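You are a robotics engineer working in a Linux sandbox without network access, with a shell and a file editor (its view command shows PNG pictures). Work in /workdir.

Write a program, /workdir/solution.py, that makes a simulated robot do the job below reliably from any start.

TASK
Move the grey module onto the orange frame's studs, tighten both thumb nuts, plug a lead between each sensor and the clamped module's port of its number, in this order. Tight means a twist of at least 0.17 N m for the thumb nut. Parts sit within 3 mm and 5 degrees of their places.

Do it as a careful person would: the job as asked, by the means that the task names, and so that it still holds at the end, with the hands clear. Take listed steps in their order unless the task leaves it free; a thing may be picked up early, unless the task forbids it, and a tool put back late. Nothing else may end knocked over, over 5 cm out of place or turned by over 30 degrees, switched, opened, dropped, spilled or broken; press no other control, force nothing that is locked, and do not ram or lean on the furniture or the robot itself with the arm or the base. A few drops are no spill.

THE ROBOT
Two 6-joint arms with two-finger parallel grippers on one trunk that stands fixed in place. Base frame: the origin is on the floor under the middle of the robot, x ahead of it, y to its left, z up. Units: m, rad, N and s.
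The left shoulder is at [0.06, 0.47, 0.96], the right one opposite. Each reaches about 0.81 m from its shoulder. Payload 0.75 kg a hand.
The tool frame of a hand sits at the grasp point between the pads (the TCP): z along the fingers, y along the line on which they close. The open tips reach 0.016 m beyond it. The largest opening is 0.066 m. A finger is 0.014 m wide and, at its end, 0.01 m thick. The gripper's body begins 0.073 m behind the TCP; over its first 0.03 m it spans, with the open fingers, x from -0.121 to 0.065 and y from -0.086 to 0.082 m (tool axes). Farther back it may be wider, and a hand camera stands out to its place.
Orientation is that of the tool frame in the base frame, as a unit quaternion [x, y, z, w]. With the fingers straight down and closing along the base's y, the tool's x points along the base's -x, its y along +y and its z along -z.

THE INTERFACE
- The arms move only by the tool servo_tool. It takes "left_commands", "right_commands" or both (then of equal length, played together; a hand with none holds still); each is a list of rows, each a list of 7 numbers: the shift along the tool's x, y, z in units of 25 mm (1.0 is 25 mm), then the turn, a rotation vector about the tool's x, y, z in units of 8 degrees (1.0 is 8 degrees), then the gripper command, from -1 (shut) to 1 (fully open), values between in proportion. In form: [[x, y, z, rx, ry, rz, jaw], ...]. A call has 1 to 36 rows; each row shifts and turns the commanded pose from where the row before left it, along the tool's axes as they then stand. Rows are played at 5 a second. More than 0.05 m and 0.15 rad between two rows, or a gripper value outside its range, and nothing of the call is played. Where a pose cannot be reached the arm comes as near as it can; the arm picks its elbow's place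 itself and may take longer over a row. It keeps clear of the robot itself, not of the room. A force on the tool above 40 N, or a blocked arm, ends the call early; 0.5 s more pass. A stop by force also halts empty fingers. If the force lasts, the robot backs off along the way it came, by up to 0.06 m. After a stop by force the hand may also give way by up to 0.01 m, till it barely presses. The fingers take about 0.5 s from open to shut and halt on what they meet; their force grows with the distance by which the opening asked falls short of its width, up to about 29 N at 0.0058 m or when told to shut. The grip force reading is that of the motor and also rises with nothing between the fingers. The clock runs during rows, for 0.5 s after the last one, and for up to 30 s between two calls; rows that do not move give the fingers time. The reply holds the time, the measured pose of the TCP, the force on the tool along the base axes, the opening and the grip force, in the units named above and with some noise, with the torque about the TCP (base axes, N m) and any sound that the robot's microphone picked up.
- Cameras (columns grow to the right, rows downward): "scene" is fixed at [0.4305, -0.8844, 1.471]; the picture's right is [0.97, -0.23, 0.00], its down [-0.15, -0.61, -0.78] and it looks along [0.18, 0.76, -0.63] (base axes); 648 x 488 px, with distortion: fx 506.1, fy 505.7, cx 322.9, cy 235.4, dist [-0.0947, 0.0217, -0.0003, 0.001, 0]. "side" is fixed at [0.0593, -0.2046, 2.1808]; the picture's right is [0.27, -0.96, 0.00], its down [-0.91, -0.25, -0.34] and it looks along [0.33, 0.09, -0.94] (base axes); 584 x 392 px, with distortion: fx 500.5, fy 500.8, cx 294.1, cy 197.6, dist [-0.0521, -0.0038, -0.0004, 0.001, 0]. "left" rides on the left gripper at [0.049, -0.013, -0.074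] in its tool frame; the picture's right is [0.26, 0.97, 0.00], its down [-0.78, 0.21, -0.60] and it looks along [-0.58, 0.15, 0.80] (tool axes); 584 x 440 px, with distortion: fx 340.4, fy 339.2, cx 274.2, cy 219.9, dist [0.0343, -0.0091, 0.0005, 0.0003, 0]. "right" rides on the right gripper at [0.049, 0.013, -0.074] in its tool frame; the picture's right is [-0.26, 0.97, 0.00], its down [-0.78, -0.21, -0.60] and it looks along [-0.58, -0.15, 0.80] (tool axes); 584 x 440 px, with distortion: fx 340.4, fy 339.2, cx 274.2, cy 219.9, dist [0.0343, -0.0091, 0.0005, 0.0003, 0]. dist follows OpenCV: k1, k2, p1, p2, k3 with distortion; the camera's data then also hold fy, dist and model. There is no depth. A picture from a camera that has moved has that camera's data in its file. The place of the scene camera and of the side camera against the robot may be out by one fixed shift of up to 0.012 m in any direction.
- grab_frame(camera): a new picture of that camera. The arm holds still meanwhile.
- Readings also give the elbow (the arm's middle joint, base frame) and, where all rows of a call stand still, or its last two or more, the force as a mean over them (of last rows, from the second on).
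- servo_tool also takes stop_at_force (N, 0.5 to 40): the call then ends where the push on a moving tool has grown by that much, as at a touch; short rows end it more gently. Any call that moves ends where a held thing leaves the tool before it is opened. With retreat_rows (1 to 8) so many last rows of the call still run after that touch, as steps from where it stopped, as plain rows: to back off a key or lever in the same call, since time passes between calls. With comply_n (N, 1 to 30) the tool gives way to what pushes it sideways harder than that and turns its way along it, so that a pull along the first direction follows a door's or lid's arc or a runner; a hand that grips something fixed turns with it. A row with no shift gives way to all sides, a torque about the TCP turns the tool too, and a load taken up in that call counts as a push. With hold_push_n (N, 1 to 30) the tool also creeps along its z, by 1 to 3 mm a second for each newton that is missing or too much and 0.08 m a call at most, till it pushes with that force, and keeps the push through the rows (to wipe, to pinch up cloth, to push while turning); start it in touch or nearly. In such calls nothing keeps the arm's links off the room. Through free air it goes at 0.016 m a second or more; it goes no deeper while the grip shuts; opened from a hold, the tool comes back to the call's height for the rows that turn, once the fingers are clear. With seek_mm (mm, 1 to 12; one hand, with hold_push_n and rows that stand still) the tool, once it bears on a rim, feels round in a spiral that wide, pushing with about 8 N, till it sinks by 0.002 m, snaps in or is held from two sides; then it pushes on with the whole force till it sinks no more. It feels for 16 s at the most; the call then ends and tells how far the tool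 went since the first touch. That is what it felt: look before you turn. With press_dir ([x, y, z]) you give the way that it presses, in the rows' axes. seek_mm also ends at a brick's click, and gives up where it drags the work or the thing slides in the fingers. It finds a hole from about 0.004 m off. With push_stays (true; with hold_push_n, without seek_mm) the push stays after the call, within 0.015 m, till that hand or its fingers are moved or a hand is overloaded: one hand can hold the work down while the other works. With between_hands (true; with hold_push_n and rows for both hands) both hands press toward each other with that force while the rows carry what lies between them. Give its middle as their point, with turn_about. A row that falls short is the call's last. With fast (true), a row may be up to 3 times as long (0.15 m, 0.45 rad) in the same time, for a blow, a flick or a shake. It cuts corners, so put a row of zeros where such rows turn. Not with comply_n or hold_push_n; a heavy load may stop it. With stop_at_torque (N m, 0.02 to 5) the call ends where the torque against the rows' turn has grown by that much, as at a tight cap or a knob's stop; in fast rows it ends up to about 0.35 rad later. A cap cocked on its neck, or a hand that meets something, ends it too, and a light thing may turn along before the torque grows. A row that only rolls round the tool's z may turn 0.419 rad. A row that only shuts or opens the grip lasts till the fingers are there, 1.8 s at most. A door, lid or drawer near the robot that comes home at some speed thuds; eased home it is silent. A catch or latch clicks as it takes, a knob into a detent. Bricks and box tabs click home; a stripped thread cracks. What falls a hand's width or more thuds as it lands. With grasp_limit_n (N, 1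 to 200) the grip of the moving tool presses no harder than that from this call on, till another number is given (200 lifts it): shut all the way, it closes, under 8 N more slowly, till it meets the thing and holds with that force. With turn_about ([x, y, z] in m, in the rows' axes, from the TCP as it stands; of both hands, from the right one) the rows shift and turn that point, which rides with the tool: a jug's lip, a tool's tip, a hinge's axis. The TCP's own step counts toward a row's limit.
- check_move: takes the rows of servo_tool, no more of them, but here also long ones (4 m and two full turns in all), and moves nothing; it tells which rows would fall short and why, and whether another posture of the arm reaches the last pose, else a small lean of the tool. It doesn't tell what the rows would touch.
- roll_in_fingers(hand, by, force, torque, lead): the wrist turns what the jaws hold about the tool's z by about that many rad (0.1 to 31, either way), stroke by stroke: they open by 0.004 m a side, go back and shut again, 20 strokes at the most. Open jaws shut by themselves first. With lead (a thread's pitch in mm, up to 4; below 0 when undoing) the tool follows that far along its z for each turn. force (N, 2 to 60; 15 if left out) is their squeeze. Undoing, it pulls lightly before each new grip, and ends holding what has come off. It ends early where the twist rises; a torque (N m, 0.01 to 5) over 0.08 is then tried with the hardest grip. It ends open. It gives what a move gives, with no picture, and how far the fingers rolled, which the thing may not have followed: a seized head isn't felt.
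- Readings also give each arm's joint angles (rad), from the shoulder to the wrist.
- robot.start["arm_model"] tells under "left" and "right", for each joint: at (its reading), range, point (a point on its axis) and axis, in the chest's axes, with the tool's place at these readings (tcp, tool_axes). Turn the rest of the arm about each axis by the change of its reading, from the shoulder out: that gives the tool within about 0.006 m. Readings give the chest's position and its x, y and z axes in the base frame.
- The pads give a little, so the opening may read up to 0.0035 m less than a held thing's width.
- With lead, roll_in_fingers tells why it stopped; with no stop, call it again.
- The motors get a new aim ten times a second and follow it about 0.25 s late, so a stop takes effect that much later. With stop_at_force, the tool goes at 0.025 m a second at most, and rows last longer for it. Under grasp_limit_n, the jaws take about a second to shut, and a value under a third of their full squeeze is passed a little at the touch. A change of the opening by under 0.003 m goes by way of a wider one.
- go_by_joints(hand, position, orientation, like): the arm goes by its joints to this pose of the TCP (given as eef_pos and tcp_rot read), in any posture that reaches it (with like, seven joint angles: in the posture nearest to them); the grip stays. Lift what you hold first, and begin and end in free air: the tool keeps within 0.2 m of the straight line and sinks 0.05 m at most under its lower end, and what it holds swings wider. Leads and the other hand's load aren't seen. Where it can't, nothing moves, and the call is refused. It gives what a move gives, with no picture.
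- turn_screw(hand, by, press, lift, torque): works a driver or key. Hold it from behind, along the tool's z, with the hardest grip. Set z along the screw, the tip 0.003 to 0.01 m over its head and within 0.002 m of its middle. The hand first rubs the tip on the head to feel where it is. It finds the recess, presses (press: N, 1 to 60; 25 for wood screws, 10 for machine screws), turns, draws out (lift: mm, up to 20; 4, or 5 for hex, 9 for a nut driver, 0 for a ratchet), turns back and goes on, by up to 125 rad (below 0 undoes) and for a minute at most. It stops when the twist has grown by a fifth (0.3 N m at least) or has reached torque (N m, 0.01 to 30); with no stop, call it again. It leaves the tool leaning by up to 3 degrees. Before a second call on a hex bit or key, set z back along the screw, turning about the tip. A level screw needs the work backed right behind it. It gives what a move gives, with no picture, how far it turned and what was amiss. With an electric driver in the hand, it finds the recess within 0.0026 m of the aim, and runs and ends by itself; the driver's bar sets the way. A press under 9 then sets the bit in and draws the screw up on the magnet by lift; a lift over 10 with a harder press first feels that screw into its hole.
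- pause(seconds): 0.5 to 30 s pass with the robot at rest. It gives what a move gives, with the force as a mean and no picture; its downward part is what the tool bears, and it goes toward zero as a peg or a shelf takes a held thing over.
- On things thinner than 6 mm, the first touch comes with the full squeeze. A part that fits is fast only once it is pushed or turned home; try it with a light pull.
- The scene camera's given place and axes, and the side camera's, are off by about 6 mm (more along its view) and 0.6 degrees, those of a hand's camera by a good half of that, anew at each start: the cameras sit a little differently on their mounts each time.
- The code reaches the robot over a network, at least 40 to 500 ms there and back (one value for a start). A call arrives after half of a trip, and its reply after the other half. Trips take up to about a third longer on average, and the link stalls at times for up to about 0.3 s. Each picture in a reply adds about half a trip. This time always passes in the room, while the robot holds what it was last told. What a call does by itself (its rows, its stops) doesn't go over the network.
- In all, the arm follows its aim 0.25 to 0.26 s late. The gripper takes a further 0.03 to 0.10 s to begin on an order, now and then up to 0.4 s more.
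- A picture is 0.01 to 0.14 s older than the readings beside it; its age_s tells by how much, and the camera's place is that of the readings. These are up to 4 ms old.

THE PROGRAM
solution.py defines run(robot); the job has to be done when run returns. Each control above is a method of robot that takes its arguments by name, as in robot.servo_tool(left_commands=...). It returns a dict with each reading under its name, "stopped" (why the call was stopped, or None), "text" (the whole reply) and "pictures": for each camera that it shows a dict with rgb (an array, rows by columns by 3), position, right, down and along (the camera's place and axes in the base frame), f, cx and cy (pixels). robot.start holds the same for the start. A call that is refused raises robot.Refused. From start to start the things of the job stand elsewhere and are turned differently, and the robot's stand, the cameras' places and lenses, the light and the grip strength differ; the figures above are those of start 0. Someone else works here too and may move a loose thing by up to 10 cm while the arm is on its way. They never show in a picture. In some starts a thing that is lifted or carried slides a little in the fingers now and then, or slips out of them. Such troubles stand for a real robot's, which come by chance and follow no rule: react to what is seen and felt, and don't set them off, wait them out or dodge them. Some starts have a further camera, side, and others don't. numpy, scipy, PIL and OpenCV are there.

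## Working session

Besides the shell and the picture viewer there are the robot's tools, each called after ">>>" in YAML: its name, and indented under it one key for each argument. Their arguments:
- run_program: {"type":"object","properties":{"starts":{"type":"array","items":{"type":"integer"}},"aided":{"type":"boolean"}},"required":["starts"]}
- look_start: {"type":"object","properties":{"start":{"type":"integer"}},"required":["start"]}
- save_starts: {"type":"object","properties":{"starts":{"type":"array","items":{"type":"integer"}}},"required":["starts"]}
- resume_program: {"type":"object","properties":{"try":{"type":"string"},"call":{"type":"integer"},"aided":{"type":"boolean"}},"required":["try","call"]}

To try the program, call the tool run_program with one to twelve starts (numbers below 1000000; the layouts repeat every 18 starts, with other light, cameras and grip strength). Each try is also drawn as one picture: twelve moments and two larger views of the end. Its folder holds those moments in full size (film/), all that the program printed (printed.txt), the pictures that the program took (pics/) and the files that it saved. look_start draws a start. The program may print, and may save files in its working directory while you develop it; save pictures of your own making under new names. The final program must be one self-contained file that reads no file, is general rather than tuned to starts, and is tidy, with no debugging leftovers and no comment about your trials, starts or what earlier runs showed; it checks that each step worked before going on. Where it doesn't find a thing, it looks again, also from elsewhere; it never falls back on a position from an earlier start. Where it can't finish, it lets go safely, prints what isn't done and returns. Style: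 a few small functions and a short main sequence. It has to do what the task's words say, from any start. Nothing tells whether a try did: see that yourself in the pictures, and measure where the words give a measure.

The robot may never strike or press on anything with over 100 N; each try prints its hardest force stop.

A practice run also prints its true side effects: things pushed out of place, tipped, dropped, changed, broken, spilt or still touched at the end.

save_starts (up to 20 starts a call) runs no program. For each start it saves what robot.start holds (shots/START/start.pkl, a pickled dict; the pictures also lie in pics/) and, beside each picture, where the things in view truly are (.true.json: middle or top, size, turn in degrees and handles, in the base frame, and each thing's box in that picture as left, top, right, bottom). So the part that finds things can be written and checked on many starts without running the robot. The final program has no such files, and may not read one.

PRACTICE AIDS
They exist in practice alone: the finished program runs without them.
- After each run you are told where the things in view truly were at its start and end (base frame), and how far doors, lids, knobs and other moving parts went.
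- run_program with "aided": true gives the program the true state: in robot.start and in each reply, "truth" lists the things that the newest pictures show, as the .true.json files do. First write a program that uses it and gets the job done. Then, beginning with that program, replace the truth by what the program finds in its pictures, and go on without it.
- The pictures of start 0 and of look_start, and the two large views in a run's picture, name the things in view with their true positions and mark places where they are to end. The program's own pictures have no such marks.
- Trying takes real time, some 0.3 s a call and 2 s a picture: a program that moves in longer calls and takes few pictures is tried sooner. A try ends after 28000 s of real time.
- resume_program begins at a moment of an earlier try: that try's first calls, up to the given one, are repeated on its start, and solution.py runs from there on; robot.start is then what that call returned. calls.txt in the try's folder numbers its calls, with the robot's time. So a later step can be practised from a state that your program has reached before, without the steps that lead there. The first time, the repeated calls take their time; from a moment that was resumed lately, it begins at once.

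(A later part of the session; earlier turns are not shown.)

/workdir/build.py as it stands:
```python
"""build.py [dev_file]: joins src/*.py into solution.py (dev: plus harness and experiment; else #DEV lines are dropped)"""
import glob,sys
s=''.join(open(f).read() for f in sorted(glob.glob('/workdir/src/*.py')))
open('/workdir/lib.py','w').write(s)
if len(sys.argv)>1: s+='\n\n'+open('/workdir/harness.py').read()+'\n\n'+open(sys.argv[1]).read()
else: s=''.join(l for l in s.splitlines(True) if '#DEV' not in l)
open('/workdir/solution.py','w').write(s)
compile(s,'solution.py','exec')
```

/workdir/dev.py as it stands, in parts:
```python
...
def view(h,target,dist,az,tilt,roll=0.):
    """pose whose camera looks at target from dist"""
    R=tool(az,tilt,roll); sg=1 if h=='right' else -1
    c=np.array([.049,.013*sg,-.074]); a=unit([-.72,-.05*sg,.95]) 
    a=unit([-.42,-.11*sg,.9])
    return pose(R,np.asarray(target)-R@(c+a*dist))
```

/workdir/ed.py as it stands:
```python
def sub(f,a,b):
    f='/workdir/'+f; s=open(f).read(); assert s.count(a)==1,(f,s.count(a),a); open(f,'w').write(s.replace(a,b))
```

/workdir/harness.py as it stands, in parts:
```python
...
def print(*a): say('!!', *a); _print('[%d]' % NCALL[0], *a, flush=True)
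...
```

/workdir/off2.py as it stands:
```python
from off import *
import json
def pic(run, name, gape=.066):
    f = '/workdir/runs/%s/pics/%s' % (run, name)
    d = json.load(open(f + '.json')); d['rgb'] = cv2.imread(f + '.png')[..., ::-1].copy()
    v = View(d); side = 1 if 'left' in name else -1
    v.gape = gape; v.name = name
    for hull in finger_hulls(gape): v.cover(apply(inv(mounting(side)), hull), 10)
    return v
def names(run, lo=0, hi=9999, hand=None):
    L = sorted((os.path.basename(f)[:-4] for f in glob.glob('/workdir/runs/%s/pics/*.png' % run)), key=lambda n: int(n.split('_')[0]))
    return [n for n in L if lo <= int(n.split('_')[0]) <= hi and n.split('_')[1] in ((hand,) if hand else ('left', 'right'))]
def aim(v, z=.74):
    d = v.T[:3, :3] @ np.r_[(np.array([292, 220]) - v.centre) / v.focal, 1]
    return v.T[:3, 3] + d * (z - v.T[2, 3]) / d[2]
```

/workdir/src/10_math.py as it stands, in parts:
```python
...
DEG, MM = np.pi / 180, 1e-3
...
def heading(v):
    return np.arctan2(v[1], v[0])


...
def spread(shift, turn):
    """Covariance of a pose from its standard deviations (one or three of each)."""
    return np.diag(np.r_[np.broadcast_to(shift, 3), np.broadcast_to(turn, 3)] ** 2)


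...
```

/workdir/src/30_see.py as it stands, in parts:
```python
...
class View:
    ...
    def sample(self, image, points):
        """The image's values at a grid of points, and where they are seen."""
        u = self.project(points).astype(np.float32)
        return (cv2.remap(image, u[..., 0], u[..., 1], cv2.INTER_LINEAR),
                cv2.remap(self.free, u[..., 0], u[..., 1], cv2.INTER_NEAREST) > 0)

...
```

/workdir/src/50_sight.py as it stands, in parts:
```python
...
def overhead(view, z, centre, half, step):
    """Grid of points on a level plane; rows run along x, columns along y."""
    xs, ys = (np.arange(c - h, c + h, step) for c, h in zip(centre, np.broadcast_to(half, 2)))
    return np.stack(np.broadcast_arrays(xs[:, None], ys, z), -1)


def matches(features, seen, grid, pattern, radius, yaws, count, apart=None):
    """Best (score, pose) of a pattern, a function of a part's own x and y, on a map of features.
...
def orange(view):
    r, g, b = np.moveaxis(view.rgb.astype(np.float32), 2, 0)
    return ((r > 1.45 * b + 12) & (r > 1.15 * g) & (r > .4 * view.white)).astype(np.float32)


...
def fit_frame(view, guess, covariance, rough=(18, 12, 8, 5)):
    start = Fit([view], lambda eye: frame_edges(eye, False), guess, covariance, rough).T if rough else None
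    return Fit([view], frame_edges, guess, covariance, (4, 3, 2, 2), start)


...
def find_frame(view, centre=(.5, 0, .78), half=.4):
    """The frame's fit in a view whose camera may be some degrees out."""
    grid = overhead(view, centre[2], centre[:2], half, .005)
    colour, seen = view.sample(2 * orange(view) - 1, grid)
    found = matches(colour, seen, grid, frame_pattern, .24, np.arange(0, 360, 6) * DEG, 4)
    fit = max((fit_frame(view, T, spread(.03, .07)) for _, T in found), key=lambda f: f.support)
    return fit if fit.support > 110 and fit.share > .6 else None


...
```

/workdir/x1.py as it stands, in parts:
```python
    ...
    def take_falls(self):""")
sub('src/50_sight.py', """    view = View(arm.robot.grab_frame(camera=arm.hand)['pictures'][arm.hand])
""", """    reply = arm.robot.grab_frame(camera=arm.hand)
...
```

```bash
cd /workdir && python3 - <<'E'
from ed import sub
sub('src/50_sight.py','''    grid = overhead(view, centre[2], centre[:2], half, .005)
    colour, seen = view.sample(2 * orange(view) - 1, grid)
    found = matches(colour, seen, grid, frame_pattern, .24, np.arange(0, 360, 6) * DEG, 4)
    fit = max((fit_frame(view, T, spread(.03, .07)) for _, T in found), key=lambda f: f.support)
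    return fit if fit.support > 110 and fit.share > .6 else None
''','''    for rise in (0, .03, -.03):
        grid = overhead(view, centre[2] + rise, centre[:2], half, .005)
        colour, seen = view.sample(2 * orange(view) - 1, grid)
        found = matches(colour, seen, grid, frame_pattern, .24, np.arange(0, 360, 6) * DEG, 4)
        for doubt, rough in ((spread(.03, .07), (18, 12, 8, 5)), (spread(.05, .12), (30, 24, 18, 12, 8, 5))):
            fit = max((fit_frame(view, T, doubt, rough) for _, T in found), key=lambda f: f.support)
            if fit.support > 110 and fit.share > .65:
                return fit
    return None
''')
E
cat > t56.py <<'E'
from off2 import *
for n in names('034_start30',0,60):
    v=pic('034_start30',n); f=find_frame(v)
    print(n, None if f is None else (int(f.support), round(f.share,2), np.round(f.T[:3,3],3), round(heading(f.T[:3,0])/DEG)))
E
time python3 t56.py; grep -n "find_frame" src/*.py
```

```text
000_left None
000_right None
004_left None
007_left (278, np.float64(0.82), array([ 0.56, -0.08,  0.81]), -4)
009_right None
012_right (299, np.float64(0.86), array([ 0.56, -0.05,  0.78]), 0)
016_left (197, np.float64(0.81), array([ 0.55, -0.07,  0.79]), -4)
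018_left (208, np.float64(0.82), array([ 0.53, -0.08,  0.79]), -6)
022_left (276, np.float64(0.92), array([ 0.55, -0.05,  0.76]), -1)
028_left (201, np.float64(0.82), array([ 0.53, -0.08,  0.79]), -7)
032_left (186, np.float64(0.97), array([ 0.55, -0.07,  0.79]), -3)
035_left (175, np.float64(0.78), array([ 0.55, -0.05,  0.77]), -1)
038_left (294, np.float64(0.88), array([ 0.53, -0.09,  0.8 ]), -6)
040_left (245, np.float64(0.85), array([ 0.55, -0.06,  0.79]), -3)
052_left None
054_left (279, np.float64(0.78), array([ 0.55, -0.08,  0.81]), -4)
057_right None
059_right (311, np.float64(0.85), array([ 0.56, -0.05,  0.78]), 0)
src/50_sight.py:121:def find_frame(view, centre=(.5, 0, .78), half=.4):
src/60_job.py:45:        found = [(view, fit) for _, view in views if (fit := find_frame(view))]
src/60_job.py:65:            fit = find_frame(view, job.room.frame[:3, 3], .3)
real	0m41.204s
user	0m41.123s
sys	0m0.118s
```

```bash
cd /workdir && cat src/68_plug.py
```

```text
# ---------------------------------------------------------------- plugging in


def is_plugged(job, socket):
    return ('plug', *socket) in job.room.boxes


def ways_in(job, grip, socket, start=(), via=(), lift=.075):
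    """Courses of the right hand that take a plug's tip from the start by some points into a socket, and their costs."""
    arm, home = job.right, socket - TIP * Z
    azimuths = heading(socket - arm.shoulder) + np.arange(-60, 61, 5) * DEG
    courses = [[*start, *(shifted(facing(grip, a), tip) for tip in (*via, home + lift * Z, home))] for a in azimuths]
    return courses, course_costs(arm, courses, PLUG_OPENING, .02, True) + .3 * np.abs(azimuths - azimuths.mean())


def sweep(arm, goal, point):
    """Wipes round a socket with the held plug's tip, to push aside a cable that lies there."""
    arm.press(arm.pose, point, 0 * Z)
    above = shifted(goal, (TIP + .002) * Z)
    arm.settle(above, point)
    arm.follow([arm.joints_for(shifted(above, .008 * way)) for way in about(2, np.arange(10) * np.pi / 4)[..., 0]], .3)


def withdraw(arm):
    """Opens a hand and takes it back and up, out of the work."""
    arm.press(arm.pose, (0, 0, 0), 0 * Z)
    arm.grip(max(arm.opening, PLUG_OPENING))
    for back, up in ((.04, .005), (.05, .05)):
        arm.follow(toward(arm, up * Z - back * arm.pose[:3, 2]), .5)


def push_home(arm, point):
    """Pushes firmly on the plug that a hand holds in a socket, and lets go while it still bears on it."""
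    for depth, force in ((.002, 9), (.002, 12), (0, 3)):
        arm.press(shifted(arm.pose, -depth * Z), point, -force * Z)
        say('home', force, apply(arm.pose, point) * 1000, arm.force, plug_truth(pose(p=apply(arm.pose, point))))  #DEV
    arm.grip(PLUG_OPENING)
    withdraw(arm)


def plug_in(job, socket):
    """Pushes the plug in the right hand, which is over a socket, home till it snaps in."""
    arm, azimuth, sounds = job.right, azimuth_of(job.right.pose), job.room.sounds
    sounds[:] = [sound for sound in sounds if sound != 'snap']

    def measure():
        arm.hold = facing(held_plug(arm, arm.hold), azimuth)
        return shifted(arm.hold, socket + job.bias - TIP * Z), inv(arm.hold)[:3, 3]

    def attempt(goal, point):
        look(arm)  #DEV
        if bear_down(arm, goal, point, (0, 2, 5), 6 * MM) < 8 * MM:
            for force in (8, 11, 15, 19):
                if 'snap' not in sounds:
                    arm.press(goal, point, -force * Z)
                    say('push', force, (apply(arm.pose, point) - apply(goal, point)) * 1000, arm.force)  #DEV
            if 'snap' not in sounds:
                sweep(arm, goal, point)
        return 'snap' in sounds

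    try:
        arm.slide(shifted(facing(arm.hold, azimuth), socket + .012 * Z))
        job.bias += .5 * np.clip(feel_in(arm, measure, TIP, attempt), -3 * MM, 3 * MM)
    finally:
        if 'snap' in sounds:
            job.room.put(('plug', *socket), pose(p=socket - TIP * Z), *PLUG_BOX)
            push_home(arm, inv(arm.hold)[:3, 3])


def way_round(T):
    """The course on which the fingers go round a standing plug."""
    return [shifted(T, .06 * Z - .09 * T[:3, 2]), shifted(T, -.04 * T[:3, 2]), T]


def grip_plugged(arm, course, socket):
    """Takes a hand along a course and shuts it on the plug in a socket; gives the grip."""
    park(arm.other)
    arm.grip(PLUG_OPENING)
    arm.move(course[0])
    for T in course[1:]:
        arm.slide(T)
    arm.settle(course[-1])
    arm.grip(0., grasp_limit_n=200)
    if abs(arm.width - 2 * PLUG_RADIUS) > .003:
        raise Trouble('the %s hand missed the plug' % arm.hand)
    return shifted(arm.pose, TIP * Z - socket)


def firm_up(job, sensor):
    """Pushes the plug in a sensor home once more, from the front: a tug at its cable can draw it out a little unheard."""
    arm, azimuths = job.left if sensor[1] > .05 else job.right, np.arange(-40, 41, 5) * DEG
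    courses = [way_round(shifted(plug_grip(a), sensor - TIP * Z)) for a in azimuths]
    with job.room.without(('plug', *sensor)):
        course = cheapest(courses, course_costs(arm, courses, PLUG_OPENING, .02, True) + 2 * np.abs(azimuths))
    push_home(arm, inv(grip_plugged(arm, course, sensor))[:3, 3])


def unplug(job, socket):
    """Draws a plug out of its socket again with the right hand."""
    arm = job.right
    with job.room.without(('plug', *socket)):
        course = way_round(cheapest(*ways_in(job, plug_grip(0), socket))[-1])
    grip = grip_plugged(arm, course, socket)
    T = arm.pose
    for force in (5, 9, 13, 18, 23, 26, 29):
        arm.press(shifted(T, .005 * Z), inv(grip)[:3, 3], force * Z)
        say('unplug', force, (arm.pose - T)[:3, 3] * 1000, arm.force, arm.width, plug_truth(arm.pose @ inv(grip)))  #DEV
        if (arm.pose - T)[2, 3] > TIP:
            del job.room.boxes[('plug', *socket)]
            job.room.sounds.clear()
            return own_plug(arm, grip)
    raise Trouble('the plug does not come out')


def together(job, goals):
    """Takes both hands, with a lead between them, straight to their goals, by turns."""
    for share in (1 / 3, 1 / 2, 1):
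        for arm, T in zip(job.arms, goals):
            arm.slide(nudged(arm.pose, gap(T, arm.pose) * share))


def stand_back(arm):
    """A hand lets go and leaves the work to the other one."""
    if not is_parked(arm):
        withdraw(arm)
        park(arm)


def first_end(job, sensor):
    """Gets a lead to hang from the left hand, and plugs its lower end into a sensor."""
    left, right = job.arms
    if right.held:
        stand_back(left)
        hold_up(job)
        tag('pinch'); film(job)  #DEV
        pinch_cable(job, sensor)
        tag('swap')  #DEV
        turn_down(job)
        tip = let_hang(job)
    else:
        left.slide(shifted(left.pose, high_root(job) - along(left, PLUG + STUB)))
        tip = high_root(job) - (CABLE - .025) * Z
    tag('first')  #DEV
    take_hanging(job, tip, sensor, tip)
    beside = shifted(left.pose, escort_spots(sensor)[0] - along(left, 0))
    together(job, [beside, cheapest(*ways_in(job, right.hold, sensor, [right.pose]))[1]])
    tag('sensor'); film(job)  #DEV
    plug_in(job, sensor)
    right.slide(shifted(right.pose, -.07 * Y))


def hand_over(job, sensor, port):
    """The right hand takes the free end of a lead, which is plugged into a sensor, from the left one."""
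    left, spots = job.left, escort_spots(sensor)[1:]
    courses = [[left.pose, shifted(left.pose, spot - along(left, 0))] for spot in spots]
    catches = [catch_courses(job, spot, port, sensor, True) for spot in spots]
    costs = course_costs(left, courses, None, .012, True) + [costs.min() for _, costs in catches]
    course, catching = cheapest(list(zip(courses, catches)), costs)
    job.right.grip(CATCH_OPENING)
    job.right.move(cheapest(*catching)[0])
    left.slide(course[1])
    tag('second'); film(job)  #DEV
    take_hanging(job, along(left, 0), port, sensor)
    stand_back(left)


def second_end(job, sensor, port):
    """Takes the free end of a lead to a port; it goes round the sensor, so that the cable stays clear of the hand."""
    right = job.right
    stand_back(job.left)
    tag('round')  #DEV
    high = shifted(right.pose, (sensor[2] + ORBIT[0][2] - along(right, 0)[2]) * Z)
    for T in cheapest(*ways_in(job, right.hold, port, [right.pose, high], sensor + ORBIT, ORBIT[0][2]))[1:-1]:
        right.slide(T)
    tag('port'); film(job)  #DEV
    plug_in(job, port)
    film(job)  #DEV


def is_seated(view, socket):
    """Whether a view shows a plug standing in a socket; from straight above, an empty socket looks much the same."""
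    home = pose(p=socket - TIP * Z)
    fits = [Fit([view], plug_edges, shifted(home, rise * Z), spread([.001, .001, .002], .02), (5, 4, 3, 3)) for rise in (0, .005)]
    return between(view.T[:3, 3] - socket, Z) > .42 and any(fit.support > 34 and fit.share > .55 for fit in fits)


def inspect_plugs(job, sockets):
    """Looks at the plugs in these sockets, from several sides if need be, and forgets those that are not home."""
    views, free = [], [arm for arm in job.arms[::-1] if not arm.held]
    job.room.sounds.clear()
    for socket in (socket for socket in sockets if is_plugged(job, socket)):
        for arm, turn in itertools.product(free, (-.4, .4, 0)):
            if not any(is_seated(view, socket) for view in views):
                if not arm.other.held:
                    park(arm.other)
                arm.grip(WIDEST)
                views.append(anchored(face(arm, socket + .03 * Z, .22, turn, 60 * DEG, np.pi)))
        if not any(is_seated(view, socket) for view in views):
            say('NOT SEATED', socket * 1000, plug_truth(pose(p=socket - TIP * Z)))  #DEV
            print('A plug is missing from the socket at', socket.round(3))
            del job.room.boxes[('plug', *socket)]
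    for arm in free:
        park(arm)


def fit_lead(job, sensor, port):
    """Plugs a lead in at both ends, going on from wherever it has got to."""
    left, right = job.arms
    for _ in range(9):
        if 'pop' in job.room.sounds:
            inspect_plugs(job, (sensor, port))
        plugged = [socket for socket in (sensor, port) if is_plugged(job, socket)]
        if len(plugged) == 2:
            return
        if not left.held and not right.held:
            tag('pick')  #DEV
            unplug(job, plugged[0]) if plugged else pick_lead(job)
        elif not plugged:
            first_end(job, sensor)
        elif not right.held:
            hand_over(job, sensor, port)
        else:
            second_end(job, sensor, port)
    raise Trouble('the lead does not stay plugged in')


def regroup(job, setbacks):
    """Takes empty hands out of the way; after every third setback the lead is given up too."""
    for arm in job.arms[::-1]:
        if arm.held:
            arm.press(arm.pose, (0, 0, 0), 0 * Z)
            arm.follow(lifted(arm, job.room.frame[2, 3] + .12), .5)
        else:
            stand_back(arm)
    if setbacks % 3 == 0:
        holders = [arm for arm in job.arms if arm.held]
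        if holders and sum(name[0] == 'plug' for name in job.room.boxes) % 2 == 0:
            stand_back(holders[-1].other)
            lay_down(job, holders[-1])
        for arm in job.arms:
            stand_back(arm)
```

```bash
cd /workdir && sed -i 's/fit.support > 110 and fit.share > .65/fit.support > 110 and fit.share > .6/' src/50_sight.py && python3 build.py && python3 -m py_compile solution.py && (python3 -m pyflakes solution.py 2>/dev/null || true) && grep -n "DEV\|say(\|tag(\|film(\|open(" solution.py; wc -l solution.py; cp solution.py bak/solution_035.py; cp -r src bak/src_035; cat t54.py; (timeout 200 python3 t54.py 2>&1 | tail -15)
```

```text
2422 solution.py
import sys; sys.argv=sys.argv[:2]
from mock import *
import mock
def play(self,aims,**o):
    for aim in aims: self.aim=aim
    if self.opening: self.width=self.opening
    elif self.width>.02: self.width=.003 if self.hand=='left' and TAG[0]!='firm' else .0133
    return dict(short=False,stopped=None,text='click')
Arm.play=play
G['plug_truth']=lambda T:0
for s in eval(sys.argv[1]):
    job,P=layout(s); job.sensors=apply(job.room.frame,SENSORS[[0,2,1,3]])
    for p in [*job.sensors,*apply(job.room.frame@SEAT,SOCKETS)]: job.room.put(('plug',*p),pose(p=p-TIP*Z),*PLUG_BOX)
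    REC.clear(); TAG[0]='firm'
    G['inspect_plugs']=lambda job,s:None
    job.robot.Refused=KeyError
    print(s,G['fit_leads'](job),persist(job,leave),len([n for n in job.room.boxes if n[0]=='plug']),' '.join('%s/%s(%.2f %d %d)'%(t,h[0],r[0],r[1]*1000,min(r[2]*1000,99)) for (t,h),r in REC.items()),flush=True)
    TAG[0]='unplug'
    try: unplug(job,job.sensors[1])
    except Trouble as e: print('   ',e)
Traceback (most recent call last):
  File "/workdir/t54.py", line 11, in <module>
    for s in eval(sys.argv[1]):
                  ~~~~~~~~^^^
IndexError: list index out of range
```

```bash
cd /workdir; timeout 300 python3 t54.py "[0,2,10]" 2>&1 | tail -15; cat src/20_arm.py
```

```text
0 [] True 8 firm/r(0.28 -2 99) firm/l(0.40 -1 99) final/l(0.60 96 99)
    the plug does not come out
2 [] True 8 firm/r(0.31 -2 99) firm/l(0.36 -2 99) final/l(0.58 87 99)
    the plug does not come out
10 [] True 8 firm/r(0.25 -2 99) firm/l(0.42 -2 99) final/l(0.62 67 99)
    the plug does not come out


# ---------------------------------------------------------------- the arms

SIDE = {'left': 1, 'right': -1}
UPPER_ARM, FOREARM, HAND, CROOK = np.hypot(.3, .06), .3, .1997, np.arctan2(.06, .3)
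# The wrist is kept bent one way and the elbow off straight, where rows can be followed.
LOWEST = np.array([-2.9, -1.7, .47, -2.95, .24, -2.95])
HIGHEST = np.array([2.9, 1.215, 2.8, 2.95, 2.12, 2.95])
STIFFNESS = np.array([80., 240, 220, 55, 70, 25])
WIDEST = .066


def chain(shoulder, q):
    """Elbow, wrist, TCP and tool axes; q may hold many postures."""
    q = np.asarray(q)
    base = about(2, q[..., 0])
    elbow = shoulder + (base @ about(1, q[..., 1] + CROOK))[..., 2] * UPPER_ARM
    R = base @ about(1, q[..., 1] + q[..., 2])
    wrist = elbow + R[..., 2] * FOREARM
    R = R @ about(2, q[..., 3]) @ about(1, q[..., 4]) @ about(2, q[..., 5])
    return elbow, wrist, wrist + R[..., 2] * HAND, R


def solve_joints(shoulder, T):
    """Joint angles for one tool pose or many, as near as the arm's length allows."""
    x, y, z = np.moveaxis(T[..., :3, 3] - T[..., :3, 2] * HAND - shoulder, -1, 0)
    bend = np.arccos(np.clip((x * x + y * y + z * z - UPPER_ARM ** 2 - FOREARM ** 2) / (2 * UPPER_ARM * FOREARM), -1, 1))
    lift = np.arctan2(np.hypot(x, y), z) - np.arctan2(FOREARM * np.sin(bend), UPPER_ARM + FOREARM * np.cos(bend))
    M = about(1, -lift - bend) @ about(2, -np.arctan2(y, x)) @ T[..., :3, :3]
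    return np.stack([np.arctan2(y, x), lift - CROOK, bend + CROOK, np.arctan2(M[..., 1, 2], M[..., 0, 2]),
                     np.arccos(np.clip(M[..., 2, 2], -1, 1)), np.arctan2(M[..., 2, 1], -M[..., 2, 0])], -1)


def hand_balls(side, opening):
    """Balls (x, y, z, radius; tool axes) that cover the fingers, the gripper and its cameras."""
    balls = []
    for s in (1, -1):
        for x, y, z, r in ((2, 4, 10, 6), (1, 6, 0, 8), (5, 8, -13, 9), (-5, 8, -13, 9), (7, 12, -30, 12),
                           (-10, 12, -30, 12), (5, 18, -52, 20), (-10, 18, -52, 20)):
            balls.append((x, s * (opening / 2 / MM + y), z, r))
    balls += [(x, y, -93, 20) for x in (-12, 12) for y in (-66, -33, 0, 33, 66)]
    balls += [(47, y - 13 * side, z, 18) for y in (-12, 12) for z in (-91, -112)]
    balls += [(x, y, z, 24) for x, z in ((-50, -110), (-75, -100), (-97, -97), (-97, -125)) for y in (-10, 10)]
    balls += [(0, 0, z, 45) for z in (-130, -165, -200)]
    return np.array(balls) * MM


class Arm:
    """One arm. Its poses are true ones: the readings corrected by the joints' measured offsets."""

    def __init__(self, robot, hand, room):
        self.robot, self.hand, self.room, self.side = robot, hand, room, SIDE[hand]
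        self.shoulder = np.array(robot.start['chest position']) + [.06, .47 * self.side, 0]
        self.offsets, self.strain, self.lens = np.zeros(6), np.zeros(6), None
        self.opening, self.other = WIDEST, None
        self.note(robot.start)
        self.carry()
        room.put(('post', hand), pose(p=self.shoulder), (-.095, -.095, -.2), (.095, .095, .02))
        self.aim = self.reading - self.friction(self.reading)[0]

    def note(self, reply):
        mirror = np.array([-self.side, 1, 1, -self.side, 1, -self.side])
        self.reading = np.delete(reply[self.hand + '_joint angles'], 2) * mirror
        self.rounding = reply[self.hand + '_eef_pos'] - self.tool_at(self.reading)[:3, 3]
        self.width, self.time = reply[self.hand + '_gripper_width'], reply['time']
        self.force = np.array(reply[self.hand + '_force'])

    def tool_at(self, q):
        return pose(*chain(self.shoulder, q)[:1:-1])

    def joints_for(self, T):
        return solve_joints(self.shoulder, np.asarray(T))

    @property
    def joints(self):
        return self.reading + self.offsets

    @property
    def pose(self):
        return shifted(self.tool_at(self.joints), self.rounding)

    def slack(self, q):
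        """How far a posture is from the joints' limits; the elbow needs more room than the others."""
        return np.minimum((q - self.offsets - LOWEST) * [1, 1, .5, 1, 1, 1], HIGHEST - q + self.offsets).min(-1)

    def jacobian(self, q, point):
        """How a point of the tool shifts, and the tool turns, with each joint."""
        at = pose(p=point)
        return np.array([gap(self.tool_at(q + 1e-5 * e) @ at, self.tool_at(q) @ at) for e in np.eye(6)]).T / 1e-5

    def friction(self, q):
        """How far each joint sags under its aim, and half the band in which it sticks."""
        reach = norm((self.tool_at(q)[:3, 3] - self.shoulder)[:2])
        return (np.array([0, 2.71 * reach - .23, .46, 0, .2, 0]) * DEG,
                np.array([.22, .36 + .7 * reach, .5, .15, .14, .3]) * DEG)

    # -- keeping clear

    def balls(self, q, opening=None):
        """Centres and radii of the balls that cover the arm in these postures: as it is, or empty with this opening."""
        elbow, wrist, tcp, R = chain(self.shoulder, np.atleast_2d(q))
        hand = np.vstack([hand_balls(self.side, self.width), self.load]) if opening is None else hand_balls(self.side, opening)
        links = [elbow + (wrist - elbow) * t for t in np.linspace(0, .85, 6)]
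        centres = np.concatenate([tcp[:, None] + hand[:, :3] @ R.swapaxes(1, 2), np.stack(links, 1)], 1)
        return centres, np.r_[hand[:, 3], [.045] * len(links)]

    def clearance(self, q, opening=None, alone=False):
        """Least distance to the things in the room and to the other arm, for each posture."""
        centres, radii = self.balls(q, opening)
        free = (self.room.distance(centres) - radii).min(1)
        if alone:
            return free
        others, sizes = self.other.balls(self.other.joints)
        apart = norm(centres[:, :, None] - others[0], axis=-1) - radii[:, None] - sizes
        return np.minimum(free, apart.min((1, 2)))

    def leeway(self, q):
        """For each posture, the clearance and the distance to the leads' arches."""
        centres, radii = self.balls(q)
        return np.c_[self.clearance(q), (self.room.arch_distance(centres) - radii).min(1)]

    def descent_costs(self, poses, opening):
        """For each pose, what it costs the open hand to come down to it; infinite where it cannot."""
        qs = np.array([self.joints_for(shifted(poses, lift * Z)) for lift in (.004, .025, .05)])
        slack, free = self.slack(qs).min(0), np.zeros(len(poses))
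        fine = (slack > .04) & (np.abs(qs[0] - qs[2]).max(1) < .8)
        free[fine] = np.min([self.clearance(q[fine], opening, True) for q in qs], 0)
        return np.where(free > .002, 4 * np.maximum(.25 - slack, 0) + 100 * np.maximum(.005 - free, 0), np.inf)

    def route(self, goal, margin=.025):
        """Postures that lead to the goal with room to spare, over a stop between if need be."""
        start, rng = self.joints, np.random.default_rng(0)
        ends = np.minimum(self.leeway([start, goal]) - (2 * MM, 8 * MM), margin)

        def passable(a, b):
            qs = np.linspace(a, b, 3 + int(np.abs(b - a).max() / .05))
            away = [norm(self.balls(qs)[0] - self.balls(end)[0], axis=2).max(1)[:, None] for end in (start, goal)]
            needed = np.minimum(margin, np.minimum(ends[0] + .15 * away[0], ends[1] + .15 * away[1]))
            return (self.leeway(qs) >= needed - 1e-6).all()

        def raised(q, lift, back):
            T = self.tool_at(q)
            return self.joints_for(shifted(T, lift * Z + back * unit((self.shoulder - T[:3, 3]) * [1, 1, 0])))

        options = [[]] + [[raised(start, h, b), raised(goal, h, b)] for h in (.04, .09, .16) for b in (0, .06)]
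        options += [[raised(start, *rng.uniform(0, .2, 2)),
                     raised(start + rng.uniform(size=6) * (goal - start), *rng.uniform([.05, 0], [.3, .25])),
                     raised(goal, *rng.uniform(0, .2, 2))] for _ in range(60)]
        for stops in options:
            stops = [start, *(np.clip(q, LOWEST + self.offsets, HIGHEST + self.offsets) for q in stops), goal]
            if all(passable(a, b) for a, b in zip(stops, stops[1:])):
                return stops[1:]
        raise Trouble('the %s arm finds no free way' % self.hand)

    # -- moving

    def call(self, name, **arguments):
        reply = getattr(self.robot, name)(**arguments)
        self.note(reply)
        self.other.note(reply)
        self.room.hear(reply)
        return reply

    def rows_to(self, aims):
        """Rows that take the commanded pose through these aims (joint angles as read)."""
        rows, jaw = [], float(np.clip(2 * self.opening / WIDEST - 1, -1, 1))
        for aim in aims:
            step = gap(self.tool_at(aim), self.tool_at(self.aim))
            for q in np.linspace(self.aim, aim, 2 + int(max(norm(step[:3]) / .045, norm(step[3:]) / .135)))[1:]:
                D = inv(self.tool_at(self.aim)) @ self.tool_at(q)
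                rows.append(np.r_[D[:3, 3] / .025, rotvec(D[:3, :3]) / (8 * DEG), jaw].round(5).tolist())
                self.aim = q
        return rows

    def play(self, aims, **options):
        rows = self.rows_to(aims)
        for first in range(0, len(rows), 36):
            reply = self.call('servo_tool', **{self.hand + '_commands': rows[first:first + 36]}, **options)
            reply['short'] = bool(reply['stopped']) or 'out of reach' in reply['text']
            if reply['short']:
                self.aim, self.strain = self.reading - self.friction(self.reading)[0], np.zeros(6)
                break
        for arm in (self, self.other):
            if arm.width < arm.held - min(.004, arm.held / 2):
                arm.carry()
                self.room.falls.append(arm.pose[:3, 3])
                raise Trouble('a part slipped out of the %s hand' % arm.hand)
        return reply

    def follow(self, stops, pace=1., push=None, **options):
        """Runs through these postures, with each moving joint aimed past its friction.

        With push (a point of the tool, force and torque) the soft joints are strained so that it bears on so."""
        path = [self.joints]
        for q in stops:
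            step, swing = gap(self.tool_at(q), self.tool_at(path[-1])), np.abs(q - path[-1])
            rows = max(norm(step[:3]) / .03, swing[:3].sum() / .08, swing[3:].sum() / .12) / pace
            path += list(np.linspace(path[-1], q, 2 + int(rows))[1:])
        lead, aims = self.aim - self.strain - self.reading + self.friction(self.reading)[0], []
        for before, q in zip(path, path[1:]):
            sag, band = self.friction(q)
            lead = np.clip(lead * (q != before) + 12 * (q - before), -band, band)
            self.strain = self.jacobian(q, push[0]).T @ np.r_[push[1], push[2]] / STIFFNESS if push else np.zeros(6)
            aims.append(q - self.offsets - sag + lead + self.strain)
        reply = self.play(aims, **options)
        if not push and not reply['short']:
            trust = 1 if len(path) > 3 else .6
            self.aim = self.aim + trust * (self.reading - self.friction(self.reading)[0] + lead - self.aim)
        return reply

    def grip(self, opening, **options):
        if opening:
            self.carry()
        self.opening = opening
        return self.play([self.aim], **options)

    def carry(self, balls=np.zeros((0, 4)), grip=np.eye(4)):
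        """Notes what the hand holds, as balls in the part's axes; `grip` is the tool's pose in those axes."""
        self.load, self.held = np.c_[apply(inv(grip), balls[:, :3]), balls[:, 3]], self.width * (len(balls) > 0)
        self.hold, self.taken_at = grip, self.pose

    def insist(self, stops, what, **options):
        reply = self.follow(stops, **options)
        if reply['short']:
            raise Trouble('the %s arm was held up on its way %s' % (self.hand, what))

    def move(self, T, pace=1.):
        """Goes to a pose round whatever is in the way."""
        goal = self.joints_for(T)
        if self.follow(self.route(goal), pace)['short']:
            self.insist(self.route(goal), 'to a pose', pace=pace / 2)

    def straight(self, T, start=None):
        """Postures along the straight line to a pose."""
        start = self.pose if start is None else start
        step = gap(T, start)
        count = 1 + int(max(norm(step[:3]) / .015, norm(step[3:]) / .06))
        return np.array([self.joints_for(nudged(start, step * k / count)) for k in range(1, count + 1)])

    def slide(self, T, pace=.5, **options):
        """Goes straight to a pose."""
        stops = self.straight(T)
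        if np.abs(np.diff(np.vstack([self.joints, stops]), axis=0)).max() > .7:
            raise Trouble('the %s wrist cannot follow a straight line' % self.hand)
        return self.follow(stops, pace, **options)

    def settle(self, T, point=(0, 0, 0), within=1.2 * MM, tries=6):
        """Works a point of the tool onto its place; each joint that is near enough is left alone."""
        for _ in range(tries):
            now = self.pose
            miss, askew = apply(T, point) - apply(now, point), norm(gap(T, now)[3:]) > .8 * DEG
            if norm(miss) < within and not askew:
                break
            step = self.joints_for(T if askew else shifted(now, miss)) - self.joints_for(now)
            if not askew:
                J = self.jacobian(self.joints, point)[:3, :3]
                step[:3], step[3:] = np.linalg.solve(J.T @ J + 1e-3 * np.eye(3), J.T @ miss), 0
                step[:3] *= norm(J, axis=0) * np.abs(step[:3]) > within / 2
            self.follow([self.joints + step])
        if norm(apply(T, point) - apply(self.pose, point)) > within * 1.5: say('UNSETTLED', self.hand, (apply(T, point) - apply(self.pose, point)) * 1000, within, tries)  #DEV
        return norm(apply(T, point) - apply(self.pose, point))

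    def press(self, T, point, force, torque=(0, 0, 0), pace=.25, **options):
        """Aims at a pose in contact; each joint that is near enough is left alone."""
        stops = self.straight(T)
        idle = (norm(self.jacobian(self.joints, point)[:3], axis=0) + .1) * np.abs(stops - self.joints).max(0) < .5 * MM
        stops[:, idle] = self.joints[idle]
        return self.follow(stops, pace, (point, force, torque), **options)
```

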